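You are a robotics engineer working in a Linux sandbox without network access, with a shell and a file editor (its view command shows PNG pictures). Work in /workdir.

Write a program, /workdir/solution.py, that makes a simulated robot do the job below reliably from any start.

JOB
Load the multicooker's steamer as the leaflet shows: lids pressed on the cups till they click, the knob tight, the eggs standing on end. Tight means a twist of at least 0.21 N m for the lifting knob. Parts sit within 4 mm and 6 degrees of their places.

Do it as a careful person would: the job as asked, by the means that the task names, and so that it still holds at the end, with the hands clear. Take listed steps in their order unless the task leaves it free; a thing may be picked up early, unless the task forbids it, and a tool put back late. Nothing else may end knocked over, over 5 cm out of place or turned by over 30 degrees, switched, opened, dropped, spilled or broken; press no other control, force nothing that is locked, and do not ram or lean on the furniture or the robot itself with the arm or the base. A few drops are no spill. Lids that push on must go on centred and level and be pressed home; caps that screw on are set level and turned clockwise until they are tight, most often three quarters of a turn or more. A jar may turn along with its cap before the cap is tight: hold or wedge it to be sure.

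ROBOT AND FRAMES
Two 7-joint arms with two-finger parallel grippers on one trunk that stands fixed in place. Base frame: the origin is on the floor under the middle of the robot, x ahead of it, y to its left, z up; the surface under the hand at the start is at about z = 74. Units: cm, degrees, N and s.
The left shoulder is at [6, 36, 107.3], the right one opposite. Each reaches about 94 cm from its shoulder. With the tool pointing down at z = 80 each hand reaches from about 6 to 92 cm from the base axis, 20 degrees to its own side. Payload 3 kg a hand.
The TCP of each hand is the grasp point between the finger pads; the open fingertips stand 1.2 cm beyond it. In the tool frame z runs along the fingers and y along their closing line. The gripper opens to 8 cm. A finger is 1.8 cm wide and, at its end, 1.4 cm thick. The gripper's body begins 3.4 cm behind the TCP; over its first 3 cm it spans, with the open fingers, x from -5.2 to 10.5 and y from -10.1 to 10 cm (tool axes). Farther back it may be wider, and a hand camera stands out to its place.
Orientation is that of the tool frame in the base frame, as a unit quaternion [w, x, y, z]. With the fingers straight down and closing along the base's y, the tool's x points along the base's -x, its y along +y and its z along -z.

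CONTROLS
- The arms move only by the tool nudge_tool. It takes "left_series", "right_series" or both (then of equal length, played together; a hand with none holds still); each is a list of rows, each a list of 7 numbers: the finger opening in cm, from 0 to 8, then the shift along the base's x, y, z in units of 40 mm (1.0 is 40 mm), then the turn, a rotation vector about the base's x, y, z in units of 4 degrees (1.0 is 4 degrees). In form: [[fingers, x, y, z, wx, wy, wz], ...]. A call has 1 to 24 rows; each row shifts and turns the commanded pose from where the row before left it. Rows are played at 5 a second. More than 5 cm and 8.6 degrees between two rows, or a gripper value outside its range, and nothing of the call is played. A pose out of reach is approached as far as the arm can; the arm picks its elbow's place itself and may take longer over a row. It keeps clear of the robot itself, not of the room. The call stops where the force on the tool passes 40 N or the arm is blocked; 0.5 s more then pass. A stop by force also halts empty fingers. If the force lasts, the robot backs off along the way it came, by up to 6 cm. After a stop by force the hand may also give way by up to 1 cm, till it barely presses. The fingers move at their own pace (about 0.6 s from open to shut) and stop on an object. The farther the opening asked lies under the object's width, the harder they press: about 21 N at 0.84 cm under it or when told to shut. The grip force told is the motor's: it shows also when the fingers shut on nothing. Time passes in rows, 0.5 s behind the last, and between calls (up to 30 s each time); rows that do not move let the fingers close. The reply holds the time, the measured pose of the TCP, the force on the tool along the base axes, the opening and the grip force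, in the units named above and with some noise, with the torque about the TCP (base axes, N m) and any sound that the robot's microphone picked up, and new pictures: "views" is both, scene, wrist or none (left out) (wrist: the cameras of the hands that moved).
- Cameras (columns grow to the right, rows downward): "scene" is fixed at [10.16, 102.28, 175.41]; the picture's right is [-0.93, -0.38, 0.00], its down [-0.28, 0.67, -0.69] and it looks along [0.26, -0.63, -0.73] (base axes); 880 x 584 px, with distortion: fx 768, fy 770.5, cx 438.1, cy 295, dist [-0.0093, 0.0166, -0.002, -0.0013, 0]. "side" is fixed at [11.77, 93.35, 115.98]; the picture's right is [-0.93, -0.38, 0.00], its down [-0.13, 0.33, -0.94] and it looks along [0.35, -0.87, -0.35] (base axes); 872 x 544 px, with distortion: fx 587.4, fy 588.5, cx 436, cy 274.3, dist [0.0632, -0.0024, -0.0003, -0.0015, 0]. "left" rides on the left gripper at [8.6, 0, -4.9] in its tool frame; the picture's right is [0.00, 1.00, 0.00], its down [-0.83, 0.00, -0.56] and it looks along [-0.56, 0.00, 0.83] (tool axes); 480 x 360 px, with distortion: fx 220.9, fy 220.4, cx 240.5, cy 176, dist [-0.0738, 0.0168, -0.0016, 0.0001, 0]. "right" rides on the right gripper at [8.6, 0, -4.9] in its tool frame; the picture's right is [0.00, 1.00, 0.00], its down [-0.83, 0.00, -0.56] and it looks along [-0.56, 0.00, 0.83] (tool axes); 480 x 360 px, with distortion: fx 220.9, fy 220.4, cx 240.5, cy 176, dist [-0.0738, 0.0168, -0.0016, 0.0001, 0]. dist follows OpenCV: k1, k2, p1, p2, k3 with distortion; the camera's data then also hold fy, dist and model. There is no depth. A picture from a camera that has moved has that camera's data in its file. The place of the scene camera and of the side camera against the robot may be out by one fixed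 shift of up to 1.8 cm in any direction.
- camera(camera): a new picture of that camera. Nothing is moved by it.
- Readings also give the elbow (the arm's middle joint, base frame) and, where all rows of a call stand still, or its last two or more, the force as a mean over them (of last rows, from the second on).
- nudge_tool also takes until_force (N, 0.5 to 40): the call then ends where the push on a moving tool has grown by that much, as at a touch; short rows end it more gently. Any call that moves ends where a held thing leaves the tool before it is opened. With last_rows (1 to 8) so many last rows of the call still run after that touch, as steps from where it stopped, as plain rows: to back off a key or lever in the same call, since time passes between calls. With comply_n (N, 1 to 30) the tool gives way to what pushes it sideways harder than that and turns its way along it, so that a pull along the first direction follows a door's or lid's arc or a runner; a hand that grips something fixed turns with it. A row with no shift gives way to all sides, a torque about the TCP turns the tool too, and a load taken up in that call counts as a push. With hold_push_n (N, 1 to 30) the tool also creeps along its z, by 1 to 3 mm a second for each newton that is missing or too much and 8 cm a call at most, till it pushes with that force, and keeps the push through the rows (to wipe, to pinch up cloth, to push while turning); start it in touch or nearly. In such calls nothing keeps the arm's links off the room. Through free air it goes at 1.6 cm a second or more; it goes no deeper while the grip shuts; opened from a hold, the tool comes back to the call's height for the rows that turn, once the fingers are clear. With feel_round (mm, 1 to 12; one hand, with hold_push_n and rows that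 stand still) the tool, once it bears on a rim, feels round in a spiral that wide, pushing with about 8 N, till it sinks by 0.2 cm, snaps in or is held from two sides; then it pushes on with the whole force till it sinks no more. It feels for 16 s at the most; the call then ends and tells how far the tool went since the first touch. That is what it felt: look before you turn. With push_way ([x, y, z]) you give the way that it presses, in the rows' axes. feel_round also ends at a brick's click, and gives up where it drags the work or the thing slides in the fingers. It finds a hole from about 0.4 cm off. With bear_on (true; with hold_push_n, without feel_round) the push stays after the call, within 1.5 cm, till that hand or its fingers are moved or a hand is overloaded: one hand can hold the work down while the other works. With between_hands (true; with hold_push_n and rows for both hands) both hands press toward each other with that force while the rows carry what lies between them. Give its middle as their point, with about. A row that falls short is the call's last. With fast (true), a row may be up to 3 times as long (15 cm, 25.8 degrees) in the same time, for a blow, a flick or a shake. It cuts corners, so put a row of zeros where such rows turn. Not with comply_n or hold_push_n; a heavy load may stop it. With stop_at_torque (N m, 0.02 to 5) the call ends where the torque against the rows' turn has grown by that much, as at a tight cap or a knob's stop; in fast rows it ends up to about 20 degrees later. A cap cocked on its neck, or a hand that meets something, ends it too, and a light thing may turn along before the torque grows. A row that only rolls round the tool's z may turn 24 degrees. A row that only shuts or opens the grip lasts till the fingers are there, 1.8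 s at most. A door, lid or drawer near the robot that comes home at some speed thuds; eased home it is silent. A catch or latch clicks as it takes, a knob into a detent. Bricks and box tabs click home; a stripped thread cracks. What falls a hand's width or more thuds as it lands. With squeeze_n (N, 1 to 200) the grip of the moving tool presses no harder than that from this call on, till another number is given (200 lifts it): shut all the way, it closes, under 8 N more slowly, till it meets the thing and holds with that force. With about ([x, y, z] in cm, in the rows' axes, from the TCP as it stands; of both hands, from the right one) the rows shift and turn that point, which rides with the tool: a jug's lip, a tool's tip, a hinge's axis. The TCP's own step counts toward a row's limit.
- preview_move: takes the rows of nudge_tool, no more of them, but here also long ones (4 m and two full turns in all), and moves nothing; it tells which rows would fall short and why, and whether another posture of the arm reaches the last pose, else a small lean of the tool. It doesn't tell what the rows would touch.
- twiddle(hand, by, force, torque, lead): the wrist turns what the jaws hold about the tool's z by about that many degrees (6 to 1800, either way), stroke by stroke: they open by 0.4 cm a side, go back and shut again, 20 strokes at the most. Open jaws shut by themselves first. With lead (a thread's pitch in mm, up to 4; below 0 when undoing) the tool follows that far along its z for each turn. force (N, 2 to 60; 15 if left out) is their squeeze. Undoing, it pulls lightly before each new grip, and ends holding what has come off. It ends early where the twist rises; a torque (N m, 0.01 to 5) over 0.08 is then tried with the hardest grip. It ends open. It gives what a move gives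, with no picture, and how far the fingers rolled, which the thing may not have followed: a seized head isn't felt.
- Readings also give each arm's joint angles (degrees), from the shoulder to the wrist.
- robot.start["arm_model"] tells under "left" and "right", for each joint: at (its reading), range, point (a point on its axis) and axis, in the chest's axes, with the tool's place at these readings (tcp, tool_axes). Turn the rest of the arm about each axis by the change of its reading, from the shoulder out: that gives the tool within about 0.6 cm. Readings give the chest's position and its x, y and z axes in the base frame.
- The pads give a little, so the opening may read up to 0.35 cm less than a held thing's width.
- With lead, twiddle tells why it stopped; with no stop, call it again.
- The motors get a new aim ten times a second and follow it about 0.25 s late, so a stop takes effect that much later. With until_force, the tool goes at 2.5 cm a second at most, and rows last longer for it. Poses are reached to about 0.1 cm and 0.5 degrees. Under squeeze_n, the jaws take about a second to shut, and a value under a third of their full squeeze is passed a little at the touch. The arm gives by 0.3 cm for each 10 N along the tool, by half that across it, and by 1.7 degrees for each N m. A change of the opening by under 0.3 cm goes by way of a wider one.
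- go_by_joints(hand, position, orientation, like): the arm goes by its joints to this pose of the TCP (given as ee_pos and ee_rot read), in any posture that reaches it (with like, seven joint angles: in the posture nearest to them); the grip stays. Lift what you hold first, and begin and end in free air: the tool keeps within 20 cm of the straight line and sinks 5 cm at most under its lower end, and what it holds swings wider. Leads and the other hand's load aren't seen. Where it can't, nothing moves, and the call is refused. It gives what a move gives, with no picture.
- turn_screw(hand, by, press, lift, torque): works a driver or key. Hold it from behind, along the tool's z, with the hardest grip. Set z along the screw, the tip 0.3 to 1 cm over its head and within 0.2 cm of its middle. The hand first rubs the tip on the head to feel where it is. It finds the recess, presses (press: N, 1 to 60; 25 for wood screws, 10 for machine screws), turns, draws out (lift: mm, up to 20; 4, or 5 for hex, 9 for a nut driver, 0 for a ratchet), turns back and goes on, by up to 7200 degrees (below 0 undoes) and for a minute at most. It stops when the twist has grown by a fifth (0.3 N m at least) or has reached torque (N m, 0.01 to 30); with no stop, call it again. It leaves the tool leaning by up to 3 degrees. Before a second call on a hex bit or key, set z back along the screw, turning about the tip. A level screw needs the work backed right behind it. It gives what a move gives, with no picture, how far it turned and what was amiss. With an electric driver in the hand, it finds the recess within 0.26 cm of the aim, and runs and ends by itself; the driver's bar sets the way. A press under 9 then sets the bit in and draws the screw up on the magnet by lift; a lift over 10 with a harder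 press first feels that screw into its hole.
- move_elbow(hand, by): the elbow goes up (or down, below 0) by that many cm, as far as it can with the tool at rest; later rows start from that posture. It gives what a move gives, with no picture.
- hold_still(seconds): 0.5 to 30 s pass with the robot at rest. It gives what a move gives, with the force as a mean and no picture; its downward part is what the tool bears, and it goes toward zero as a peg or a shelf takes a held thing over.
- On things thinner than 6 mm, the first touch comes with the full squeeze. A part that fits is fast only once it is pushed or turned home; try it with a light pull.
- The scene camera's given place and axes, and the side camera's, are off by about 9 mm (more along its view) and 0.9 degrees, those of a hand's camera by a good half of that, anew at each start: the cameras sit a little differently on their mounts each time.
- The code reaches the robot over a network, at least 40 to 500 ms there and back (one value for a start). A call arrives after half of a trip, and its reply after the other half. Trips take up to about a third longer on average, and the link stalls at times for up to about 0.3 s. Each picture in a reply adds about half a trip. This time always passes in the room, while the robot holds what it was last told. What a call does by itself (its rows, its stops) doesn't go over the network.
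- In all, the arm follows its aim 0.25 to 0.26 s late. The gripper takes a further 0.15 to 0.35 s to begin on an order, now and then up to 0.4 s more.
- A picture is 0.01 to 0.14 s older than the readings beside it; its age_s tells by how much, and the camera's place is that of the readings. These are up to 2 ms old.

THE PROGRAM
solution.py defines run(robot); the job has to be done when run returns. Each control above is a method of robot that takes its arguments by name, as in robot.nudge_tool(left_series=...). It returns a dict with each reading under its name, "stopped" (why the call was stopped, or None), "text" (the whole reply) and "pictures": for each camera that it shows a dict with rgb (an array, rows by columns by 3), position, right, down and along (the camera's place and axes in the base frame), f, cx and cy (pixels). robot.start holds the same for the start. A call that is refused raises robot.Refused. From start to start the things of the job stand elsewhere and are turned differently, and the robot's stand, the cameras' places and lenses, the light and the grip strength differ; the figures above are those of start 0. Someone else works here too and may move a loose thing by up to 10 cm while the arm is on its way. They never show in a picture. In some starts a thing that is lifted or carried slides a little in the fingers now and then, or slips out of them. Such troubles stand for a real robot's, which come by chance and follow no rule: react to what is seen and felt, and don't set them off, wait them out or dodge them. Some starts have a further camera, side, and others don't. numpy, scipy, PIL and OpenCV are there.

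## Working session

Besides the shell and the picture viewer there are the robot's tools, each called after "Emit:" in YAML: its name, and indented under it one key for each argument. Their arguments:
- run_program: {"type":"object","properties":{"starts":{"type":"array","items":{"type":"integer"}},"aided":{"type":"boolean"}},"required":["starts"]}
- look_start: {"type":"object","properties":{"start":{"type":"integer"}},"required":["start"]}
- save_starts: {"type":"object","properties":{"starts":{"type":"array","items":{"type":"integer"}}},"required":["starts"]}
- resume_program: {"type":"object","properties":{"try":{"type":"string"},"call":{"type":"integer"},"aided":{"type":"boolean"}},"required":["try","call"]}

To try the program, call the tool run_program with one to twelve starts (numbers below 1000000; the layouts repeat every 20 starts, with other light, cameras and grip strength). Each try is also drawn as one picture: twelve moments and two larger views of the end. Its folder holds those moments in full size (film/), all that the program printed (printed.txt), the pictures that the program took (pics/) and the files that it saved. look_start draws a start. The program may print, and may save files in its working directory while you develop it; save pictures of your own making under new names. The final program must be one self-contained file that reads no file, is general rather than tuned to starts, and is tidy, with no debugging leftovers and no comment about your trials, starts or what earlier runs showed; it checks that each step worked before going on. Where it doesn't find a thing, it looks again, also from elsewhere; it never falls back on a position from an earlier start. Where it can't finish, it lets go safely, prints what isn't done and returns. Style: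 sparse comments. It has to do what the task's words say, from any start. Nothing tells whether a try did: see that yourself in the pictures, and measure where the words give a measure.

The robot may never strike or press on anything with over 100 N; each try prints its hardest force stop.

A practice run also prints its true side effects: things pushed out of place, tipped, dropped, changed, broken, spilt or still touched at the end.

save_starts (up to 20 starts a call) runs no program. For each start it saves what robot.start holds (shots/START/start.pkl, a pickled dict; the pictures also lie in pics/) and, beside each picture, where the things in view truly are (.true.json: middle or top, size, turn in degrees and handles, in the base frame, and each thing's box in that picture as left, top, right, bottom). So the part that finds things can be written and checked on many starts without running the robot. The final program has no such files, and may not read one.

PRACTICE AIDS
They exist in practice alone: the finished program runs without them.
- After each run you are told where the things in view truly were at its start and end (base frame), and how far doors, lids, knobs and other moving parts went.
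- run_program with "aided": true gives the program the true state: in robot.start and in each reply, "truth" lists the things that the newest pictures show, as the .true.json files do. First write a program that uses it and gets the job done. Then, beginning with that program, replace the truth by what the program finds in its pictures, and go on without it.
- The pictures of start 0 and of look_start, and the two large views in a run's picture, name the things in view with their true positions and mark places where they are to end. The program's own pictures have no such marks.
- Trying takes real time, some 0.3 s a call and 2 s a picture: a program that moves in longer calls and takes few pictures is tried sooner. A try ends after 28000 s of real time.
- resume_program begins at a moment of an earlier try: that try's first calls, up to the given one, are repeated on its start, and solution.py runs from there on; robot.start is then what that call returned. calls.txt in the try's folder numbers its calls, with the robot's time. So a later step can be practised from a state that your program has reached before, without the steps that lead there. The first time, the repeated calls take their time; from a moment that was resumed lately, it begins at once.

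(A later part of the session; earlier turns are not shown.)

```bash
cd /workdir && sed -n 1,430p src/d_job.py
```

```text
# ---------------------------------------------------------------- the job

# height: of the TCP over the foot; ledge: what the fingertips must stay over; play: of the fingers on the way down.
Grip = namedtuple('Grip', 'height ledge width play squeeze')
GRIPS = {
    'cup': Grip(3.7, 0, 5.3, 2.1, 15),
    'lid': Grip(2.2, .8, 1.62, 2.4, 200),
    'sleeve': Grip(6.2, 0, 2.45, 2.4, 200),
    'rack': Grip(1.85, .4, 2.8, 2.2, 200),
    'knob': Grip(3.7, 0, 3.1, 2.1, 200),
    'egg': Grip(3.4, 0, 4.35, 1.7, 10),
}
COUNTS = {'rack': 1, 'cup': 4, 'lid': 4, 'egg': 6, 'sleeve': 1, 'knob': 1}
# How far over its place a part first meets the steamer.
ENTRY = {'cup': 1.2, 'lid': .5, 'sleeve': 9.8, 'rack': 3., 'knob': 1., 'egg': 1.45}
TRAY_FLOOR, TRAY_TOP = .67, 2.
TABLE = np.array([57., 3, 0]), np.array([42, 67])
SURVEYS = [
    [((40, 44, 0, 20), (40, -14, 0, 20)), ((40, 14, 0, 20), (40, -44, 0, 20)),
     ((60, 14, 0, 8), (60, -42, 0, 8)), ((60, 42, 0, 8), (60, -14, 0, 8))],
    [((66, 30, 0, 0), (64, -28, 0, 0)), ((50, 56, 20, 15), (52, -2, 20, 15)),
     ((34, 56, 20, 28), (32, -4, 20, 28)), ((32, 28, -20, 30), (32, -28, -20, 30)),
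     ((50, 0, -20, 15), (46, -56, -20, 15))],
]
Plan = namedtuple('Plan', 'cost hand thing grasp goal release')


def attitudes(tilts, step, end=360):
    return [spin(yaw) @ turn([0, tilt, 0]) for tilt in tilts for yaw in range(0, end, step)]


FALLEN = {'egg': attitudes([85, 40], 30), 'sleeve': attitudes([90], 12, 180), 'knob': attitudes([90, 72], 15),
          'cup': attitudes([90], 15)}


def width(held):
    """How far apart the fingers are on a thing that is given in the tool's frame."""
    along = held.R[1, 2] ** 2
    return float(np.sqrt(GRIPS[held.kind].width ** 2 * (1 - along) + held.height ** 2 * along))


def opening(held):
    return min(width(held) + GRIPS[held.kind].play, 8.)


def resting(kind, R, level):
    thing = Thing(kind, [0, 0, 0], R)
    lowest = thing.middle[2] - norm(R[2] * EGG_RADII) if kind == 'egg' else thing.skin()[:, 2].min()
    return raised(thing, level - lowest)


def overlap(a, b):
    apart = a.middle - b.middle
    return norm(apart[:2]) < .75 * (a.radius + b.radius) and abs(apart[2]) < .4 * (a.height + b.height)


def few(plans, count):
    """The first plans of each hand."""
    return [plan for k, plan in enumerate(plans) if sum(other.hand is plan.hand for other in plans[:k]) < count]


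class Job:
    def __init__(self, robot):
        self.robot = robot
        self.hands = [Hand(robot, side) for side in ('left', 'right')]
        self.table = 74.
        self.base = self.tray = self.leaflet = None
        self.loose, self.vacated, self.broken, self.tight = [], [], [], False

    # ------------------------------------------------------------ room to move

    def things(self):
        return self.loose + (self.base.parts() if self.base else [])

    def obstacles(self, without=()):
        found = [thing.columns() for thing in self.things() if thing not in without] + [[[0, 0, 1, 0]]]
        if self.tray:
            p = self.tray.world(grid(np.linspace(-8.7, 8.7, 7), np.linspace(-5.3, 5.3, 5), [TRAY_TOP]))
            found.append(np.insert(p, 2, 2.3, axis=1))
        if self.leaflet:
            p = grid(np.arange(0, 18, 2), np.linspace(-21, 21, 22), [0])
            p[:, 2] = np.minimum(1.73 * (p[:, 0] + 1.5), 28)
            found.append(np.insert(self.leaflet.world(p), 2, 1.6, axis=1))
        return np.vstack([np.insert(np.array(columns, float), 4, k, axis=1) for k, columns in enumerate(found)])

    def crowding(self, at, body, obstacles):
        points = at.world(body)
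        if points[:, 2].min() < self.table + .2:
            return np.inf
        gaps = clearances(points, obstacles)
        return np.inf if gaps.min() < .1 else float((.3 * np.maximum(2.5 - gaps, 0) ** 2 / (gaps + .1)).sum())

    def course(self, hand, corners, body, obstacles):
        """Stops that lead over the corners, and the way's length weighted by its height."""
        poses, bends = corners[:1], []
        for a, b in zip(corners, corners[1:]):
            count = 2 + int(norm((b.p - a.p)[:2]) / 1.5 + abs(hand.heading(b) - hand.heading(a)) / 8)
            poses += hand.between(a, b, np.arange(1, count + 1) / count)
            bends.append(poses[-1])
        start, end, levels = corners[0], corners[-1], []
        beside, over, floor = (1.4, 1.8, 0) if hand.held else (2, 2.5, 5 * (norm((end.p - start.p)[:2]) > 6))
        for at in poses:
            points = at.world(body)
            aside, above = offsets_to(points, columns_near(points, obstacles))
            room = above[aside < beside].min(initial=points[:, 2].min() - self.table - floor)
            levels.append(max(at.p[2] + over - room, min(start.p[2], end.p[2])))
        levels = np.minimum(np.maximum.accumulate(levels), np.maximum.accumulate(levels[::-1])[::-1])
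        low, top = levels.min() if hand.held else levels.max(), levels.max()
        levels = np.minimum(low + 2.5 * np.ceil((np.maximum(levels[:-1], levels[1:]) - low) / 2.5 - .1).clip(0), top)
        stops = [raised(start, max(levels[0] - start.p[2], 0))]
        for at, before, after in zip(poses[1:], levels, levels[1:]):
            if before != after or at in bends:
                stops += [raised(at, before - at.p[2]), raised(at, after - at.p[2])]
        stops += [raised(end, max(levels[-1] - end.p[2], 0)), end]
        return stops, np.linalg.norm(np.diff([at.p[:2] for at in poses], axis=0), axis=1) @ (levels - self.table - 3) ** 2

    def way(self, hand, end, gap):
        """An empty hand goes up, across and down. A load stays low, and goes round tall things rather than over."""
        body, obstacles = gripper(max(hand.gap, gap), hand.held), self.obstacles()
        options, across = [[hand.at, end]], np.cross(UP, end.p - hand.at.p)
        if hand.held and norm(across) > 10:
            for at, shift in product(hand.between(hand.at, end, [.5, .85]), (-14, -7, 7, 14)):
                corner = pose(at.p + shift * unit(across), at.R)
                if hand.strain(raised(corner, 5)) < 3 and (np.abs(corner.p - TABLE[0])[:2] < TABLE[1] - 10).all():
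                    options.append([hand.at, corner, end])
        return min((self.course(hand, corners, body, obstacles) for corners in options), key=lambda found: found[1])[0]

    def unwind(self, hand):
        hand.move(raised(hand.at, max(self.table + 29 - hand.at.p[2], 0)))
        if hand.at.p[2] > self.table + 20:
            hand.unwind()

    def park(self, hand):
        """Takes an arm out of the other's way, into a plain posture."""
        bay = pose(hand.shoulder + [26, 22 * hand.sign, -3], tool(40 * hand.sign))
        for _ in range(3):
            if norm(hand.at.p - bay.p) > 5:
                hand.move(*self.way(hand, bay, hand.opening))
            if norm(hand.at.p - bay.p) > 5 or not hand.held and (hand.wound_up or abs(hand.joints[2]) > 25):
                self.unwind(hand)
            if norm(hand.at.p - bay.p) < 5:
                return
        raise Mishap('the %s arm could not get out of the way' % hand.side)

    def other(self, hand):
        return self.hands[hand is self.hands[0]]

    def travel(self, hand, end, gap=0.):
        self.park(self.other(hand))
        if hand.wound_up and not hand.held:
            self.park(hand)
        over, *rest = self.way(hand, end, gap)
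        if gap != hand.opening and not hand.held:
            hand.move(over)
            hand.opening = gap
        hand.move(over, *rest)
        if norm(hand.at.p - end.p) > 1.5:
            if hand.held and hand.wound_up:
                self.unwind(hand)
            raise Mishap('the %s arm fell short' % hand.side)

    # ------------------------------------------------------------ looking

    def viewpoint(self, hand, target, distance, yaw, pitch, aside, drawback):
        """The free pose nearest to the one asked from which the hand's camera sees target, and its cost."""
        body, obstacles, options, best = gripper(8, hand.held), self.obstacles(), [], (np.inf, None)
        for more_yaw, more_pitch, farther in grid(np.arange(-100, 101, 20), [0, -10, 10, 20, -20, -35, 35], [0, 3, 7, 14]):
            R = tool(bearing(target - hand.shoulder) + yaw + more_yaw, pitch + more_pitch)
            at = pose(target - R @ (CAMERA_AXES @ [aside, 0, distance + farther] + CAMERA_AT), R)
            if -36 < pitch + more_pitch < 46:
                options.append((abs(more_yaw) / 40 + abs(more_pitch) / 15 + farther / 4 + hand.strain(at) / 2, at))
        for cost, at in sorted(options, key=lambda option: option[0]):
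            if cost >= best[0]:
                break
            cost, points = cost + drawback(at.world(CAMERA_AT)), at.world(body)
            if cost < best[0] and points[:, 2].min() > self.table + 9 and clearances(points, obstacles).min() > 2:
                best = cost, at
        return best

    def look_at(self, target, distance, yaw=0, pitch=10, aside=0, hand=None, drawback=lambda eye: 0):
        hand = hand or next((h for h in self.hands if h.held and h.held.kind != 'rack'), None)
        hands = [hand] if hand else [h for h in self.hands if not h.held]
        options = [(*self.viewpoint(h, target, distance, yaw, pitch, aside, drawback), h) for h in hands]
        _, at, hand = min(options, key=lambda option: option[0] + norm(option[2].at.p - target) / 20)
        if at is None:
            return []
        self.travel(hand, at, 8.)
        return [hand.look()]

    def look_round(self, thing, yaws=(45, -45)):
        """Two low views of a thing, as clear as can be had and about square to each other."""
        views, others = [], self.neighbours(thing)

        def drawback(eye):
            hidden = 1 - len(thing.outline(eye, .5, others)[0]) / len(thing.outline(eye, .5)[0])
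            steep = unit(eye - thing.middle)[2] - .6
            ways = [unit((p - thing.middle)[:2]) for p in [eye] + [view.eye for view in views]]
            return 16 * max(hidden - .25, 0) + 14 * max(steep, 0) + sum(8 * (way @ ways[0]) ** 2 for way in ways[1:])

        for yaw in yaws:
            views += self.look_at(thing.middle, 14, yaw, -20, drawback=drawback)
        return views

    def survey(self, stations):
        views = []
        for hand in self.hands:
            hand.opening = 8.
            hand.move(raised(hand.at, max(self.table + 30 - hand.at.p[2], 0)))
        for station in stations:
            series = {}
            for hand, (x, y, yaw, pitch) in zip(self.hands, station):
                series[hand.side + '_series'] = hand.rows(hand.eased(hand.at, pose([x, y, self.table + 32], tool(yaw, pitch))))
            count = max(map(len, series.values())) + 2
            series = {name: rows + [[8.] + [0.] * 6] * (count - len(rows)) for name, rows in series.items()}
            for k in range(0, count, 24):
                reply = self.robot.nudge_tool(**{name: rows[k:k + 24] for name, rows in series.items()},
                                              views='wrist' if k + 24 >= count else 'none')
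            for hand in self.hands:
                hand.read(reply)
                views.append(View(reply, hand.side, hand.mount, hand.wood))
        return views

    def renewed(self, views):
        return [View(v.reply, v.side, h.mount, h.wood) for v in views for h in self.hands if h.side == v.side]

    def neighbours(self, thing):
        """What may hide a part of the thing."""
        near = [t for t in self.things() if norm(t.middle - thing.middle) < thing.radius + t.radius + 8
                and not (t.kind == thing.kind and overlap(t, thing))]
        if thing.kind == 'base':
            return [t for t in near if t in self.loose]
        in_tray = thing.kind == 'egg' and thing.tilt < 45 and abs(thing.p[2] - self.table - TRAY_FLOOR) < .3
        return near + [Thing('cell', [*thing.p[:2], self.table])] * int(in_tray)

    def steady(self, thing):
        """Whether it stands upright on the table or in the tray."""
        levels = self.table + np.array([0, TRAY_FLOOR] if thing.kind == 'egg' else [0])
        return thing.tilt < .01 and np.abs(levels - thing.p[2]).min() < .01

    def refine(self, thing, views, others=None, slack=.5):
        others = self.neighbours(thing) if others is None else others
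        yaw = 4 * slack if thing.kind in SYMMETRY else 0
        reaches = (6, 4, 2.5, 1.5, 1.5) if min(view.pixel(thing.middle) for view in views) < .09 else (3, 2, 1.5, 1.5)
        if self.steady(thing):
            return fit(thing, views, [slack, slack, 0, 0, 0, yaw], others, reaches=reaches)
        return fit(thing, views, [slack] * 3 + [40 * slack] * 2 + [yaw], others, thing.R, reaches + (1.5, 1.5))

    def merit(self, thing):
        return thing.score + .04 * self.steady(thing)

    def locate(self, kind, views, centre, span, count=1, fallen=False, without=None):
        """Things of a kind that the views show and that aren't known yet, the best seen first."""
        known = [t for t in self.things() if t is not without]
        levels = [0, TRAY_FLOOR] if kind == 'egg' else [0]
        templates = [resting(kind, np.eye(3), self.table + level) for level in levels]
        if fallen:
            levels = {0} | {round(t.world(UP * SOLIDS[t.kind][0][2])[2] - self.table, 1) for t in known
                            if t.kind in SYMMETRY and norm((t.p - centre)[:2]) < 20}
            if kind == 'egg' and self.tray and norm((self.tray.p - centre)[:2]) < 20:
                levels |= {TRAY_TOP}
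            templates += [resting(kind, R, self.table + level) for R in [np.eye(3)] + FALLEN.get(kind, [])
                          for level in levels if level or R[2, 2] < 1]
        found = []
        for template in templates:
            for thing in scan(template, views, centre, span, count + 4 if self.steady(template) else 2):
                if kind in SYMMETRY:
                    thing = best_of([thing.moved(0, UP * yaw) for yaw in range(0, SYMMETRY[kind], 4)], views)
                if not any(overlap(thing, t) and (t.kind == kind or t.radius < 5 or self.steady(thing)) for t in known):
                    found.append(self.refine(thing, views, [t for t in self.neighbours(thing) if t is not without]))
        chosen = []
        for thing in sorted(found, key=self.merit, reverse=True):
            if self.shows(thing, views) and not any(overlap(thing, other) for other in chosen):
                chosen.append(thing)
        return chosen[:count]

    def shows(self, thing, views):
        colour = tint(thing.kind, views, thing.swatch()[None])[0]
        return thing.score > .42 and colour > .3 or thing.score > .6 and colour > .05

    def loaded(self, kind):
        return sum(t.kind == kind for t in self.base.load) if self.base else 0

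    def missing(self, kind):
        return COUNTS[kind] - self.broken.count(kind) - self.loaded(kind) - sum(t.kind == kind for t in self.loose)

    def take_stock(self, views, kinds):
        for fallen in (False, True):
            for kind in kinds:
                if self.missing(kind) > 0:
                    self.loose += self.locate(kind, views, *TABLE, self.missing(kind), fallen)

    def explore(self):
        views = []
        for stations in SURVEYS:
            views += self.survey(stations)
            area = grid(np.arange(30, 70), np.arange(-35, 45), [self.table])
            for hand in self.hands:
                hand.wood = np.median(np.vstack([sample(v.colour, v.project(area))[sample(v.clear, v.project(area)) > .99]
                                                 for v in views if v.side == hand.side]), 0)
            views = self.renewed(views)
            self.leaflet, self.tray = find_leaflet(views, self.table), find_tray(views, self.table)
            bases = [base for hand in self.hands
                     for base in self.locate('base', [v for v in views if v.side == hand.side], *TABLE)]
            if bases:
                break
        else:
            raise Mishap('the steamer base was not found')
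        self.base = max(bases, key=lambda base: base.score)
        self.calibrate()
        views = self.renewed(views)
        self.leaflet, self.tray = find_leaflet(views, self.table), find_tray(views, self.table)
        self.take_stock(views, COUNTS)
        if any(self.missing(kind) for kind in COUNTS):
            self.take_stock(views + self.survey(SURVEYS[1]), COUNTS)

    def review(self):
        """Goes over the table again, as things may have been moved."""
        views = self.survey(SURVEYS[0])
        self.loose = [seen for seen in (self.refine(thing, views) for thing in self.loose) if self.shows(seen, views)]
        self.take_stock(views, COUNTS)

    def calibrate(self):
        """Finds each camera's mounting error, the table's height and the way the hexagonal post is turned."""
        first = min(self.hands, key=lambda hand: norm(hand.shoulder - self.base.p))
        for hand in sorted(self.hands, key=lambda hand: hand is not first):
            for _ in range(3):
                views = [view for station in ((22, -50, 0, 7), (24, 0, -10, 0), (22, 50, 0, -7), (21, 20, 32, 0))
                         for view in self.look_at(self.base.p, *station, hand=hand)]
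                mount, base, good = calibrate(views, self.base, 1 if hand is first else .01)
                if not good:
                    mount, base, good = calibrate(views, self.base, 1)
                if good:
                    break
                self.find_base()
            else:
                raise Mishap('the %s camera could not be calibrated' % hand.side)
            hand.mount, self.base, self.table = mount, base, base.p[2]
            if hand is first:
                overhead = self.renewed(views[-1:]) + self.look_at(base.world(UP * 10), 12, -20, 32, hand=hand)
                self.base = max((base, base.moved(0, UP * 90)), key=lambda b: hexagon_agreement(b, overhead))

    def find_base(self):
        for yaw in (0, 50, -50):
            views = self.look_at(self.base.p, 34, yaw, 20)
            others = [hand.load() for hand in self.hands if hand.held]
            turned = [self.base.moved(0, UP * angle) for angle in (0, -15, 15, -30, 30)] if views else []
            found = [fit(best_of([t.moved(0, UP * angle) for angle in range(-8, 9, 4)], views, others), views,
                         [.5, .5, 0, 0, 0, 3], others) for base in turned for t in scan(base, views, base.p, 14, 2)]
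            if found and max(base.score for base in found) > .42:
                self.base = max(found, key=lambda base: base.score)
                return
        raise Mishap('the steamer base was not found again')

    def follow_base(self, view, others):
        """Updates the steamer's pose; tells whether the view shows it about where it was."""
        shifted, turned = (fit(self.base, [view], [.3, .3, 0, 0, 0, yaw], others, reaches=(6, 4, 2.5, 1.5, 1.5))
                           for yaw in (0, 2))
        base = turned if angle_between(turned, self.base) > 2.5 else shifted
        if base.score > .35 and (base is turned or norm(base.p - self.base.p) > .05):
            self.base = base
        return base.score > .35

    def search(self, kind, near):
        """Looks for a part that is not where it was, first close by, then over the whole table."""
        views = []
        for distance, yaw, pitch in ((24, 0, 20), (26, 50, 5), (36, -50, 15)):
            views += self.look_at(np.r_[near[:2], self.table + 2], distance, yaw, pitch)
            if len(views) > 1:
                found = self.locate(kind, views, near, distance - 10, fallen=True)
                found += [self.examine(self.base.carrying(place), views) for place in self.places() if place.kind == kind]
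                found = [thing for thing in found if self.shows(thing, views)]
                if found:
                    best = max(found, key=self.merit)
                    close = [] if self.steady(best) and kind != 'egg' else self.look_round(best)
                    best = self.scrutinise(best, close) if close else best
                    if self.shows(best, close or views):
                        return self.loose.append(best)
        for stations in SURVEYS:
            views += self.survey(stations)
            self.take_stock(views, [kind])
            if not self.missing(kind):
                return

    def scrutinise(self, thing, views):
        """Weighs all the ways in which the thing may stand or lie about there."""
        rivals = self.locate(thing.kind, views, thing.middle, 3.5, fallen=True, without=thing)
        best = max([self.refine(thing, views)] + rivals, key=self.merit)
        if best.kind == 'egg' and self.steady(best):
            leaning = self.refine(raised(best, .02), views)
            return leaning if leaning.tilt > 3 else best
        return best

    def replace(self, thing, seen):
        self.loose[self.loose.index(thing)] = seen
        return seen

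    def spot(self, thing, views):
        """The thing where the views show it now, even if it was moved."""
        seen = self.scrutinise(thing, views) if len(views) > 1 else self.refine(thing, views)
        if not (self.shows(seen, views) or seen.score > .3 and norm(seen.middle - thing.middle) < .3):
            found = self.locate(thing.kind, views[-1:], thing.middle, 12, without=thing)
            if not found:
                self.loose.remove(thing)
                self.search(thing.kind, thing.middle)
                raise Mishap('the %s was not where it had been' % thing.kind)
            seen = found[0]
        return self.replace(thing, seen)

    # ------------------------------------------------------------ planning

    def grasp_on(self, thing, R):
        grip, tips, axis = GRIPS[thing.kind], grid([-.9, .9], [0], [1.25]) @ R.T, thing.R[:, 2]
        height = max(grip.height, grip.ledge + .15 - (tips @ axis).min())
        at = pose(thing.world(UP * height) if abs(R[:, 1] @ axis) < .4 else thing.middle, R)
        floor = thing.middle[2] - thing.radius if thing.tilt > 45 else self.table
        return raised(at, max(floor + .35 - at.p[2] - tips[:, 2].min(), 0))

    def grips(self, thing, goal):
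        """Groups of tool attitudes for taking the thing, each with a cost for how far it is from the plain grip."""
        kind, heading = thing.kind, bearing(thing.R[:, 2])
        if goal.tilt > 45:
            slants = (0, 30, -30, 60, -60, 90) if kind == 'egg' else (0, 90)
            return [(abs(slant) / 15 + abs(pitch) / 12, [tool(heading + slant + flip, pitch)])
                    for slant, flip, pitch in product(slants, (0, 180), (0, 12, -12, 24, -24))]
        if kind == 'knob' and goal.p[2] > self.table + 1:
            pitches = [0]
        elif thing.tilt > 20:
            pitches = range(-55, 56, 5)
        else:
```

```bash
cd /workdir && sed -n 430,860p src/d_job.py
```

```text
        else:
            pitches = [0, 8, -8, 15, -15] + ([] if kind == 'rack' else [22, -22, 30, -30])
        # The rack's hub has twelve flats, and turns in the fingers unless it is held by two of them.
        frame = thing.R if kind == 'rack' else spin(heading) @ turn([0, thing.tilt, 0])
        groups = [range(15, 360, 60), range(45, 360, 60)] if kind == 'rack' else [range(0, 360, 10)]
        return [(abs(pitch) / 12 + (pitch / 25) ** 2, [frame @ tool(yaw, pitch) for yaw in yaws])
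                for pitch, yaws in product(pitches, groups)]

    def release_pose(self, held, goal, angle):
        """The tool's pose that has the held thing at goal, turned by angle about its axis."""
        R = goal.R @ spin(angle) @ held.R.T
        at = pose(goal.p - R @ held.p, R)
        if held.kind == 'sleeve' and goal.p[2] > self.table + 1:
            return raised(at, max(self.table + 11.9 - 3.4 / max(-R[2, 2], .85) - at.p[2], 0))
        return at

    def easiest(self, hand, poses, gap, obstacles):
        """The cost of the easiest of the poses, and that pose."""
        body, best = gripper(gap), (np.inf, None)
        strains = [max(hand.strain(at), hand.strain(raised(at, 11))) for at in poses]
        for k in np.argsort(strains):
            if strains[k] < best[0]:
                best = min(best, (strains[k] + self.crowding(poses[k], body, obstacles), poses[k]), key=lambda b: b[0])
        return best

    def best_release(self, hand, held, goal, obstacles):
        if goal.tilt > 45:
            angles = [-bearing(held.R[2])]
        else:
            angles = np.arange(0, 360, 60) if held.kind == 'rack' else np.arange(0, 360, 10) - yaw_of(held.R.T)
        poses = [self.release_pose(held, goal, angle) for angle in angles]
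        return self.easiest(hand, poses, width(held) + .8, obstacles)

    def plans(self, thing, goal, without=None):
        """Ways to take a thing to goal, the easiest first."""
        obstacles, found = self.obstacles([thing, without]), []
        for extra, group in sorted(self.grips(thing, goal), key=lambda grips: grips[0]):
            if found and found[0].cost < extra - 1:
                break
            grasps = [self.grasp_on(thing, R) for R in group
                      if R[2, 2] < -.5 and abs(R[2, 1]) < (.13 if thing.tilt > 45 else .45)]
            for hand in self.hands if grasps else []:
                cost, grasp = self.easiest(hand, grasps, opening(grasps[0].relative(thing)), obstacles)
                if grasp:
                    more, release = self.best_release(hand, grasp.relative(thing), goal, obstacles)
                    if release:
                        found.append(Plan(cost + more + extra, hand, thing, grasp, goal, release))
            found.sort(key=lambda plan: plan.cost)
        return found

    def free_places(self, thing):
        """Places where a thing can be stood for a moment: those that parts came from."""
        obstacles, found = self.obstacles([thing]), []
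        for old in self.vacated:
            if old.kind == thing.kind and old.p[2] > self.table + .3:
                if not any(overlap(old, other) for other in self.loose):
                    found.append(old)
            elif old.p[2] < self.table + .3:
                place = Thing(thing.kind, old.p)
                if clearances(place.skin(), obstacles).min() > 2:
                    found.append(place)
        return found

    def relays(self, thing, goal):
        """Plans that stand the thing on a free place from which it is easier to take to goal."""
        for place in self.free_places(thing):
            first = few(self.plans(thing, place), 2) if norm(place.p - thing.p) > 2 or not self.steady(thing) else []
            onward = first and self.plans(place, goal, thing)
            if onward or first and not self.steady(thing):
                extra = (onward[0].cost if onward else 30) + (4 if place.p[2] > self.table + .3 or thing.kind != 'egg' else 12)
                yield from (plan._replace(cost=plan.cost + extra) for plan in first)

    def layings(self, thing):
        """Plans that lay a fallen thing in the open, pointing so that it can be stood up there."""
        obstacles = self.obstacles([thing])
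        places = [place for place in self.free_places(thing) if place.p[2] < self.table + .3]
        places.sort(key=lambda place: norm(place.p - thing.p) / 10 - min(offsets_to(place.p[None], obstacles)[0].min(), 16))
        tilts = {thing.tilt, 80} if thing.kind == 'egg' else {thing.tilt}
        for place, tilt, heading in product(places[:3], tilts, range(0, 360, 45)):
            lying = resting(thing.kind, spin(heading) @ turn([0, tilt, 0]), self.table)
            lying = lying.moved((place.p - lying.middle) * [1, 1, 0])
            onward = self.plans(lying, place, thing)
            if onward or norm(place.p - thing.p) > 8:
                extra = onward[0].cost if onward else 50
                yield from (plan._replace(cost=plan.cost + extra) for plan in few(self.plans(thing, lying), 1))

    def route(self, things, goal):
        """The first leg of the easiest way to get one of the things to goal, if there is any."""
        direct = [plan for thing in things for plan in self.plans(thing, goal)]
        return (self.first_in_reach([plan for plan in direct if plan.cost <= 14], goal)
                or self.first_in_reach([plan for plan in direct if plan.cost > 14]
                                       + [plan for thing in things for plan in self.relays(thing, goal)], goal)
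                or self.first_in_reach([plan for thing in things if thing.tilt > 45 for plan in self.layings(thing)], goal))

    def first_in_reach(self, plans, goal):
        for plan in few(sorted(plans, key=lambda plan: plan.cost + norm(plan.thing.p - goal.p) / 8), 10):
            if plan.hand.wound_up:
                self.park(plan.hand)
            self.park(self.other(plan.hand))
            if plan.hand.reaches(raised(plan.grasp, 8), plan.grasp, raised(plan.grasp, 12), raised(plan.release, 8), plan.release):
                return plan

    # ------------------------------------------------------------ handling

    def pick(self, plan):
        """Grips the thing; declines if it is too far from where the plan has it."""
        hand, thing, grip = plan.hand, plan.thing, GRIPS[plan.thing.kind]
        wide = opening(plan.grasp.relative(thing))
        doubtful = not self.steady(thing) or thing.kind == 'egg' and (thing.p[2] < self.table + .3 or not thing.score)
        views = self.look_round(thing) if doubtful else []
        self.travel(hand, backed(plan.grasp, 12 if thing.kind == 'rack' else 7), wide)
        views.append(hand.look())
        thing = self.spot(thing, views)
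        twist = angle_between(thing, plan.thing) if thing.kind == 'rack' else 0
        if norm(thing.middle - plan.thing.middle) > .6 or norm(thing.R[:, 2] - plan.thing.R[:, 2]) > .1 or twist > 5:
            return False

        def grasp():
            Q = turn(np.degrees(np.cross(plan.thing.R[:, 2], thing.R[:, 2])))
            Q = thing.R @ plan.thing.R.T if thing.kind == 'rack' else Q
            return pose(thing.middle + Q @ (plan.grasp.p - plan.thing.middle), Q @ plan.grasp.R)

        hand.settle(backed(grasp(), thing.height - grip.height + 2.2 if self.steady(thing) else 4), .2)
        if hand.lower(grasp(), 5, .4) > .5:
            raise Mishap('the fingers met something over the %s' % thing.kind)
        views.append(hand.look())
        seen = self.refine(thing, views[-1:] if self.steady(thing) else views, slack=.2)
        if agreement(seen, views[-1:]) < .2:
            raise Mishap('the %s is not between the fingers' % thing.kind)
        thing = self.replace(thing, self.refine(seen, views, slack=.2))
        hand.settle(pose(grasp().p, grasp().R if self.steady(thing) else hand.at.R), .08 if thing.kind == 'egg' else .15)
        if thing.kind == 'knob' and overlap(thing, Thing('knob', self.base.world(UP * 10.4))):
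            hand.twiddle(-1080, 3)
        hand.set_fingers(0., grip.squeeze)
        if abs(hand.gap - width(hand.at.relative(thing))) > .4:
            hand.set_fingers(wide)
            raise Mishap('the %s was not gripped' % thing.kind)
        self.loose.remove(thing)
        hand.held, hand.sounds = hand.at.relative(thing), ''
        hand.held.p[1] -= hand.held.middle[1]
        if self.steady(thing) and not any(norm(old.p - thing.p) < 2 for old in self.vacated):
            self.vacated.append(thing)
        return True

    def check_grip(self, hand, view):
        """Measures how the thing lies in the fingers, in case it has slid."""
        thing, axes = view.tool.carrying(hand.held), view.tool.R
        twist = 1.5 if thing.kind == 'rack' else 0
        seen = fit(thing, [view], [.05, .02, .1, .2, .5, twist], frame=axes)
        if seen.score < .5:
            shifts = grid([0, -.2, .2], [0], np.arange(-.2, 2.6 if thing.kind == 'egg' else 1.9, .1))
            options = [thing.moved(axes[:, 0] * across - UP * down) for across, _, down in shifts]
            slid = fit(best_of(options, [view]), [view], [.1, .02, .1, .2, 1.5, twist], frame=axes)
            if slid.score > max(seen.score + .12, .35):
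                seen = slid
        hand.held = view.tool.relative(seen)

    def carry(self, hand, goal, entry):
        """Takes the held thing to just over goal() and returns the tool's pose for setting it down."""
        def aligned(release):
            now = release.carrying(hand.held)
            angle = yaw_of(goal().R.T @ now.R)
            return self.release_pose(hand.held, goal(), angle - wrap(angle, 60) * (now.kind == 'rack'))

        for _ in range(3):
            _, release = self.best_release(hand, hand.held, goal(), self.obstacles())
            if not release:
                break
            self.travel(hand, self.hovering(hand, release, goal(), entry + 2.5))
            view = hand.look()
            self.check_grip(hand, view)
            if hand.held.kind != 'rack' and norm((goal().p - self.base.p)[:2]) < 9:
                if not self.follow_base(view, [hand.load()] + self.loose):
                    self.find_base()
                    continue
            at = aligned(release)
            if angle_between(at, release) < 5 and norm((at.p - release.p)[:2]) < 1:
                hand.settle(self.hovering(hand, at, goal(), entry + .5), .12)
                return at
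        raise Mishap('the %s could not be brought over its place' % hand.held.kind)

    @staticmethod
    def hovering(hand, at, goal, height):
        return raised(at, goal.p[2] + height - at.carrying(hand.held).p[2])

    def seat(self, hand, at):
        """Lets the held thing find its seat; tells whether it rests at the right height."""
        goal = at.carrying(hand.held)
        hand.lower(raised(at, -.6), 2.5, .15, 2.6)
        hand.nestle(at.p[2] - .5)
        if hand.at.p[2] > at.p[2] + .5 and hand.held.kind != 'egg':
            hand.feel_round()
        if abs(hand.at.p[2] - at.p[2]) > .5:
            self.check_grip(hand, hand.look())
        return abs(hand.load().middle[2] - goal.middle[2]) < .5

    def press_lid(self, hand, at):
        hand.sounds = ''
        hand.lower(at, 4, .1, .7)
        for force in (12, 20, 28):
            if 'snap' not in hand.sounds:
                hand.creep(raised(at, -1), force, .1)
        return abs(hand.at.p[2] - at.p[2]) < (.5 if 'snap' in hand.sounds else .12)

    def slide_on(self, hand, at):
        """Lowers the sleeve or the rack over the stud and down the post."""
        over = raised(at, self.table + 10.5 - at.carrying(hand.held).p[2])
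        if hand.lower(over, 4, .25) > .4:
            return False
        hand.settle(over, .08)
        end = raised(at, -.5 * (hand.held.kind == 'rack'))
        hand.lower(end, 5, .25, .7)
        if hand.at.p[2] > over.p[2] - .8:
            hand.feel_round()
        if hand.at.p[2] > at.p[2] + .3:
            hand.lower(pose([*hand.at.p[:2], end.p[2]], hand.at.R), 8, .15, .7)
        return abs(hand.at.p[2] - at.p[2]) < .3

    def screw_on(self, hand, at):
        """Tells whether the knob was screwed on; it is let go unless it never met the thread."""
        if .85 < hand.lower(at, 3, .1, .85) < 1.3:
            hand.feel_round()
        if not .2 < hand.at.p[2] - at.p[2] < .85:
            return False
        hand.held = None
        for _ in range(2):
            hand.twiddle(1080, 3, torque=.26)
            hand.set_fingers(0.)
            hand.follow([pose(hand.at.p, spin(-angle) @ hand.at.R) for angle in range(1, 16)], stop_at_torque=.24)
            self.tight = 'torque' in (hand.reply['stopped'] or '')
            if self.tight:
                break
        return True

    def let_go(self, hand, kind):
        gap, hand.held = width(hand.held) if hand.held else GRIPS[kind].width, None
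        hand.set_fingers(gap + .8, GRIPS[kind].squeeze)
        hand.move(raised(hand.at, 12 if kind == 'rack' else 8))

    def set_down(self, hand, place):
        standing = self.seat(hand, self.carry(hand, lambda: place, 1.5))
        self.let_go(hand, place.kind)
        if standing:
            self.loose.append(Thing(place.kind, place.p, place.R))
        else:
            self.search(place.kind, place.p)

    def put_aside(self, hand):
        """Puts the held thing on the nearest free place, or else straight down."""
        thing = hand.load()
        for place in sorted(self.free_places(thing), key=lambda place: norm(place.p - thing.p)):
            if self.best_release(hand, hand.held, place, self.obstacles())[1]:
                return self.set_down(hand, place)
        hand.lower(raised(hand.at, self.table - thing.p[2] - .5), 3, .3)
        hand.dropped = hand.load()
        self.let_go(hand, thing.kind)

    def examine(self, goal, views):
        """The part at or just over its place, as the views show it."""
        others = self.neighbours(goal)
        guess = best_of([raised(goal, height) for height in np.arange(0, 1.3, .2)], views, others)
        if goal.kind == 'egg' and len(views) > 1:
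            return fit(guess, views, [.2, .2, .2, 20, 20, 0], others, reaches=(4, 3, 2, 1.5, 1.5, 1.5, 1.5))
        return fit(guess, views, [.2, .2, .1, 2, 2, 3 * (goal.kind == 'rack')], others, reaches=(6, 4, 2.5, 1.5, 1.5))

    @staticmethod
    def seated(seen, goal, tilt=4):
        return seen.score > .3 and norm(seen.middle - goal.middle) < .35 and seen.tilt < tilt

    def confirm(self, views, place):
        """Looks at a part that was let go. It counts as loaded only if it sits right."""
        if not self.follow_base(views[0], [self.base.carrying(place)] + self.loose) and place.kind != 'rack':
            self.find_base()
        goal = self.base.carrying(place)
        seen = self.examine(goal, views)
        for yaws in (45, -45), (90, 0):
            if place.kind == 'egg' and len(views) == 1 or not self.seated(seen, goal, 3):
                views += self.look_round(goal, yaws)
                seen = self.examine(goal, views)
        if not self.seated(seen, goal):
            if self.shows(seen, views):
                self.loose.append(seen)
            else:
                self.search(place.kind, goal.p)
            raise Mishap('the %s does not sit right' % place.kind)
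        p = np.r_[seen.p[:2], goal.p[2]] if place.kind == 'cup' else goal.p
        R = spin(yaw_of(seen.R)) if place.kind == 'rack' else goal.R
        self.base.load.append(self.base.relative(Thing(place.kind, p, R)))
        return seen

    def deliver(self, hand, place):
        kind = place.kind
        at = self.carry(hand, lambda: self.base.carrying(place), ENTRY[kind])
        insert = {'lid': self.press_lid, 'sleeve': self.slide_on, 'rack': self.slide_on, 'knob': self.screw_on}
        if not insert.get(kind, self.seat)(hand, at):
            hand.move(raised(hand.at, at.p[2] + ENTRY[kind] + 2 - hand.at.p[2]))
            if kind == 'rack':
                # If the steamer is where it should be, the post's corners may lie the other way.
                before = self.base
                self.find_base()
                if norm(before.p - self.base.p) < .3:
                    place.R = spin(30) @ place.R
            raise Mishap('the %s did not go into its place' % kind)
        self.let_go(hand, kind)
        self.confirm([hand.look()], place)

    # ------------------------------------------------------------ the order of things

    def places(self):
        """The parts' places on the base, in the leaflet's order, as far as they are known by now."""
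        cups, racks = ([t for t in self.base.load if t.kind == kind] for kind in ('cup', 'rack'))
        places = [Thing('cup', seat) for seat in sorted(SEATS, key=lambda seat: -self.base.world(seat)[0])]
        places += [Thing('lid', cup.p + UP * 3.7) for cup in cups]
        places += [Thing('sleeve', UP * 1.6), Thing('rack', UP * 8.4), Thing('knob', UP * 10.4)]
        for rack in racks:
            holes = rack.world(HOLES - UP * 1.05)
            far = int(np.linalg.norm(self.base.world(holes) - self.hands[1].shoulder, axis=1).argmax())
            places += [Thing('egg', holes[k], rack.R @ spin(60 * k)) for k in (far + np.array([0, 1, -1, 2, -2, 3])) % 6]
        return [place for place in places if not any(t.kind == place.kind and overlap(t, place) for t in self.base.load)]

    def recover(self, failures):
        """Gets empty hands clear after a mishap and looks for what they dropped; now and then starts afresh."""
        for hand in self.hands:
            if hand.held and failures % 3 == 0:
                self.put_aside(hand)
            if not hand.held and hand.at.p[2] < self.table + 16:
                hand.set_fingers(hand.opening or min(hand.gap + .8, 8.))
                hand.move(raised(hand.at, 7))
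            if hand.dropped:
                thing, hand.dropped = hand.dropped, None
                if 'crash' in hand.sounds:
                    self.broken.append(thing.kind)
                else:
                    self.search(thing.kind, thing.middle)
        if failures % 3 == 0:
            self.review()

    def attempt(self, place):
        hand = next((hand for hand in self.hands if hand.held), None)
        if not hand:
            things = [thing for thing in self.loose if thing.kind == place.kind]
            if not things:
                return self.search(place.kind, self.base.p)
            goal = self.base.carrying(place)
            for thing in things:
                if self.seated(thing, goal) and place.kind not in ('lid', 'knob'):
                    self.loose.remove(thing)
                    return self.base.load.append(self.base.relative(thing) if place.kind == 'rack' else place)
            plan = self.route(things, goal)
            if not plan:
                for thing in things:
                    close = [] if self.steady(thing) else self.look_round(thing)
                    if close:
                        self.spot(thing, close)
                raise Mishap('no way was found to move the %s' % place.kind)
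            if not self.pick(plan):
                return
            hand = plan.hand
            if plan.goal is not goal:
                return self.set_down(hand, plan.goal)
        self.deliver(hand, place)

    def install(self, place):
        count, failures, shaken = len(self.base.load), 0, False
        for _ in range(16):
            try:
                if shaken:
                    self.recover(failures)
                    shaken = False
                if COUNTS[place.kind] - self.broken.count(place.kind) == self.loaded(place.kind):
                    break
                self.attempt(place)
            except Mishap as mishap:
                print('Trying again: %s.' % mishap)
                failures, shaken = failures + 1, True
            if len(self.base.load) > count:
                return
        raise Mishap('the %s could not be put in its place' % place.kind)

    def inspect(self):
        """Looks over the eggs once more; those that have been disturbed count as loose again."""
        views = [view for yaw in (40, -40) for view in self.look_at(self.base.world(UP * 10), 20, yaw, 20)]
        if views and self.follow_base(views[0], self.loose):
            for place in [thing for thing in self.base.load if thing.kind == 'egg']:
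                goal = self.base.carrying(place)
                if not self.seated(self.examine(goal, views), goal, 7):
                    self.base.load.remove(place)
                    try:
                        self.confirm(views[-1:], place)
                    except Mishap as mishap:
                        print('Trying again: %s.' % mishap)

    def work(self):
        self.explore()
        for _ in range(3):
            while self.places():
                self.install(self.places()[0])
            self.inspect()
            if not self.places():
                break

    def finish(self):
        """Puts down whatever is still held, takes the hands away and tells what is not done."""
        for hand in self.hands:
            try:
                if hand.held:
                    self.put_aside(hand)
                self.park(hand)
            except Mishap as mishap:
                print('Could not tidy up: %s.' % mishap)
        undone = ['%d %s(s) not in place' % (count - self.loaded(kind), kind) for kind, count in COUNTS.items()
                  if self.loaded(kind) < count]
        undone += ['knob not tight'] * (not self.tight) + ['%s broken' % kind for kind in self.broken]
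        print('Not done: %s.' % ', '.join(undone) if undone else 'The steamer is loaded.')


def run(robot):
    job = Job(robot)
    try:
        job.work()
    except Mishap as mishap:
        print('Giving up: %s.' % mishap)
    job.finish()
```

```bash
cd /workdir && ./build.sh && cat dev/drop.py && cat dev/tr.sh && cat dev/trace.py && cat dev/full.py && cat dev/c.py && cat dev/final_state.py
```

```text
1568 final.py


# dev only: lets things fall on purpose, to practise the recoveries
_DROP = {'cup': .1, 'lid': .3, 'sleeve': .5, 'rack': .4, 'knob': .6, 'egg': .15}
_rng = [None]; _drops = [0]
_move0 = Hand.move
def _move(self, *stops):
    if _rng[0] is None: _rng[0] = np.random.default_rng(int(abs(self.robot.start['left_ee_pos'][0] * 1e4 + self.robot.start['right_ee_pos'][1] * 77700)))
    poses = [p for a, b in zip((self.at,) + stops, stops) for p in self.eased(a, b)] if self.held else []
    if len(poses) > 20 and _drops[0] < 4 and _rng[0].random() < _DROP[self.held.kind]:
        _drops[0] += 1; kind = self.held.kind; _DROP[kind] *= .3
        k = int(_rng[0].integers(4, len(poses) - 3))
        cut = (k - 3) % 24
        if k - 3 - cut: self.follow(poses[:k - 3 - cut])
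        if cut > 18: self.follow(poses[k - 3 - cut:k - 8]); cut = 5
        rows = self.rows(poses[k - 3 - cut:k + 1])
        for r in rows[-4:]: r[0] = min(self.gap + .7, 8.)
        self.dropped, self.held = self.load(), None
        self.call('nudge_tool', **{self.side + '_series': rows})
        self.dropped = self.at.carrying(self.dropped and pose(self.dropped.p, self.dropped.R).relative(self.dropped)) if 0 else Thing(kind, self.at.p - UP * GRIPS[kind].height)
        self.rest(3)
        _say('%d FORCED DROP %s %d/%d heard %s' % (_n(), _s(self.dropped), k, len(poses), self.sounds))
        raise Mishap('the %s slipped out of the fingers (forced)' % kind)
    return _move0(self, *stops)
Hand.move = _move
#!/bin/sh
# compact trace: dev/tr.sh run [from-call|word] [to-call] [exclude-regex]
f=/workdir/runs/$1/trace.txt; [ -f $f ] || f=$(ls /workdir/runs/$1*/trace.txt | head -1)
a=${2:-0}; case $a in [a-z]*) a=$(grep -m1 "install $a" $f | awk '{print $1}');; esac
sed -E 's/ -> / /; s/^ +//; s/([[ s-])0\./\1./g; s/ snap M.*//' $f | awk -v a=$a -v b=${3:-99999} '$1>=a && $1<=b' | grep -vE "${4:-follow_base True}" | cut -c1-150


import time as _time, copy as _copy
np.set_printoptions(precision=2, suppress=True, linewidth=170)
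_out = open('trace.txt', 'w')
def _say(*a):
    print(*a, file=_out, flush=True)
def _v(p): return '[' + ' '.join('%.2f' % a for a in p) + ']'
def _s(x):
    if isinstance(x, Plan): return 'Plan(%.1f %s %s grasp%s release%s)' % (x.cost, x.hand.side, x.thing.kind, _s(x.grasp), _s(x.release))
    if isinstance(x, Thing):
        if x.kind == 'tool': return '<%.0f %.0f %.0f y%.0f p%.0f>' % (*x.p, wrap(yaw_of(x.R)), np.degrees(np.arcsin(np.clip(x.R[2, 0], -1, 1))))
        return '%s%s%s%s%s' % (x.kind, _v(x.p), ' t%.1f' % x.tilt if x.tilt > .05 else '', ' y%.1f' % wrap(yaw_of(x.R)) if x.kind in SYMMETRY else '', ' s%.2f' % x.score if x.score else '')
    if isinstance(x, Hand): return x.side
    if isinstance(x, View): return 'v'
    if isinstance(x, (list, tuple)): return '[' + ', '.join(_s(a) for a in x) + ']'
    if isinstance(x, float): return '%.2f' % x
    return str(x) if not callable(x) else 'f'
_depth = [0]
_R = [None]
_states = {}
_n = lambda: len(_R[0].log) - 1
def _wrap(cls, name, post=None, pre=None):
    f = getattr(cls, name)
    def g(self, *a, **k):
        t0 = _time.process_time(); _TAG[0] = name; d = _depth[0]
        if pre: _say(' ' * d + '%d %s %s' % (_n(), name, pre(self, a)))
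        _depth[0] += 1
        try:
            r = f(self, *a, **k)
        except Exception as e:
            if not getattr(e, 'told', 0): _say(' ' * d + '%d %s RAISED %r' % (_n(), name, e)); e.told = 1
            raise
        finally:
            _depth[0] = d
        t = _time.process_time() - t0
        if post: _say(' ' * d + '%d %s -> %s%s' % (_n(), name, post(self, a, r), ' cpu%.0f' % t if t > 3 else ''))
        return r
    setattr(cls, name, g)
def _truth(thing):
    N = {'base': 'steamer base', 'cup': 'pudding cup', 'sleeve': 'spacer sleeve', 'rack': 'egg rack', 'egg': 'brown egg', 'lid': 'cup lid', 'knob': 'lifting knob'}
    for n, kw, o, tag in _R[0].log[::-1][:6]:
        T = [t for t in o.get('truth') or [] if t['name'] == N[thing.kind] and norm(thing.middle - t['centre']) < 2.5]
        if T:
            t = min(T, key=lambda t: norm(thing.middle - t['centre']))
            return ' ERR%s T%s%s' % (_v(thing.middle - t['centre']), t['tilt'], ' y%.1f' % wrap(yaw_of(thing.R) - t['yaw'], 60) if thing.kind in SYMMETRY else '')
    return ''
def _keep(s, a):
    H = [{k: v for k, v in vars(h).items() if k not in ('robot', 'reply')} for h in s.hands]
    _states[_n()] = _pickle.dumps(({k: v for k, v in vars(s).items() if k not in ('robot', 'hands')}, H)) if 0 else _plain(({k: v for k, v in vars(s).items() if k not in ('robot', 'hands')}, H))
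    _pickle.dump(_states, open('states.pkl', 'wb'))
    return '%s %.0fs' % (a[0].kind, s.hands[0].reply['clock'] if s.hands[0].reply['clock'] > s.hands[1].reply['clock'] else s.hands[1].reply['clock'])
def _plain(x):
    if isinstance(x, Thing): return {'THING': (x.kind, x.p.copy(), x.R.copy(), _plain(x.load), x.score)}
    if isinstance(x, dict): return {k: _plain(v) for k, v in x.items()}
    if isinstance(x, (list, tuple)): return [_plain(v) for v in x]
    return _copy.copy(x)
def _unplain(x):
    if isinstance(x, dict) and 'THING' in x:
        k, p, R, load, score = x['THING']; t = Thing(k, p, R, _unplain(load)); t.score = score; return t
    if isinstance(x, dict): return {k: _unplain(v) for k, v in x.items()}
    if isinstance(x, list): return [_unplain(v) for v in x]
    return x
def _restore(job, state):
    J, H = _unplain(state); vars(job).update(J)
    for h, d in zip(job.hands, H): vars(h).update(d)
_wrap(Job, 'install', pre=_keep)
for _m in ('search', 'find_base', 'set_down', 'review', 'finish', 'put_aside', 'inspect'): _wrap(Job, _m, pre=lambda s, a: _s(a)[1:-1])
_wrap(Job, 'calibrate', lambda s, a, r: 'None %s%s %s %s' % (_s(s.base), _truth(s.base), s.hands[0].mount, s.hands[1].mount))
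_wrap(Job, 'locate', lambda s, a, r: '%s x%d %s' % (a[0], len(r), _s(r[-1]) + _truth(r[-1]) if r else ''))
_wrap(Job, 'route', lambda s, a, r: _s(r))
_wrap(Job, 'spot', lambda s, a, r: _s(r) + _truth(r))
_wrap(Job, 'pick', lambda s, a, r: '%s gap %.2f' % (r and _s(a[0].hand.held), a[0].hand.gap))
_wrap(Job, 'check_grip', lambda s, a, r: _s(a[0].held) + _truth(a[0].load()))
_wrap(Job, 'follow_base', lambda s, a, r: '%s s%.2f%s' % (r, s.base.score, _truth(s.base)))
for _m in ('seat', 'press_lid', 'slide_on', 'screw_on'):
    _wrap(Job, _m, lambda s, a, r: '%s off%s %s M%.2f' % (r, _v(a[0].at.p - a[1].p), a[0].sounds[-8:], a[0].reply[a[0].side + '_moment'][2]))
_wrap(Job, 'examine', lambda s, a, r: '%dv %s off%s%s' % (len(a[1]), _s(r), _v(r.middle - a[0].middle), _truth(r)))
_wrap(Hand, 'feel_round', lambda s, a, r: s.reply['stopped'])
_wrap(Hand, 'twiddle', lambda s, a, r: [(o['stopped'], o.get('fingers rolled')) for n, kw, o, t in _R[0].log[-8:] if n == 'twiddle'])
_wrap(Hand, 'unwind', lambda s, a, r: s.side)
_oldinit = Job.__init__
def _init(self, robot):
    _R[0] = robot; _oldinit(self, robot)
Job.__init__ = _init
import sys,time,re; sys.path.insert(0,'dev')
from lg import *
exec(open('final.py').read())
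np.set_printoptions(precision=2, suppress=True, linewidth=170)
_src=open('dev/vt.py').read()
exec(_src[_src.index('KIND='):])
class Fake:
    Refused=KeyError
    def __init__(s,start): s.start=start
    def preview_move(s,**k): return {'text':'ok'}
def setup(run):
    L=load(run); job=Job(Fake(L[0][2]))
    t=open(run+'/trace.txt').read()
    m=re.search(r'calibrate(?:\(\))? -> None.*\[([^\[\]]*)\] \[([^\[\]]*)\]',t)
    if m:
        for h,g in zip(job.hands,m.groups()): h.mount=np.array(g.split(),float)
    area = grid(np.arange(30, 70), np.arange(-35, 45), [74])
    V=[View(o,h.side,h.mount,h.wood) for n,kw,o,tg in L[1:8] if len(o['pictures'])==2 for h in job.hands]
    for hand in job.hands:
        hand.wood = np.median(np.vstack([sample(v.colour, v.project(area))[sample(v.clear, v.project(area)) > .99] for v in V if v.side == hand.side]), 0)
    def view(k):
        o=L[k][2]; h=[h for h in job.hands if h.side in o['pictures']][0]
        return View(o,h.side,h.mount,h.wood)
    return L,job,view
def calls(L,a,b):
    for k in range(a,min(b,len(L))):
        n,kw,o,tag=L[k]
        side='left' if 'left_series' in kw or kw.get('hand')=='left' else 'right'
        if n=='preview_move': print(k,n,o['text'][:150]); continue
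        rows=np.array(kw.get(side+'_series',[[0]*7]))
        w,x,y,z=o[side+'_ee_rot']; R=Rotation.from_quat([x,y,z,w]).as_matrix()
        print(k,'%.0fs'%o['clock'],n[:5],side[0],len(rows),'g%.1f'%rows[-1,0],rows[:,1:4].sum(0)*4,{a:b for a,b in kw.items() if 'series' not in a and a!='hand'},'->',np.array(o[side+'_ee_pos']),'y%.1f'%wrap(yaw_of(R)),'gap',o[side+'_finger_gap'],'F',np.array(o.get(side+'_mean force',o[side+'_force'])),(o['stopped'] or '')[:60],o.get('heard') or '')
import pickle
_t=open('dev/trace.py').read(); exec(_t[_t.index('def _v(p)'):_t.index('_depth = [0]')]); exec(_t[_t.index('def _unplain'):_t.index("_wrap(Job, 'install'")])
def state(run,k):
    L,job,view=setup(run); S=pickle.load(open(run+'/states.pkl','rb')); _restore(job,S[max(a for a in S if a<=k)]); job.park=lambda h:None
    return L,job,view
exec(open('dev/full.py').read())
L=load(glob.glob('runs/'+sys.argv[1]+'*')[0])
for r in sys.argv[2:]:
    a,b=map(int,r.split('-')); calls(L,a,b+1); print()
import sys,pickle,numpy as np
sys.path.insert(0,'/workdir')
exec(open('dev/full.py').read())
for run in sys.argv[1:]:
    L=pickle.load(open('runs/%s/log.pkl'%run,'rb'))
    last={}
    for i,(n,kw,o,tag) in enumerate(L):
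        T=o.get('truth') or []
        if len(T)>=14: last=(i,T)
    i,T=last
    print(run,i,len(L),[(t['name'].split()[-1],t['tilt']) for t in T])
```

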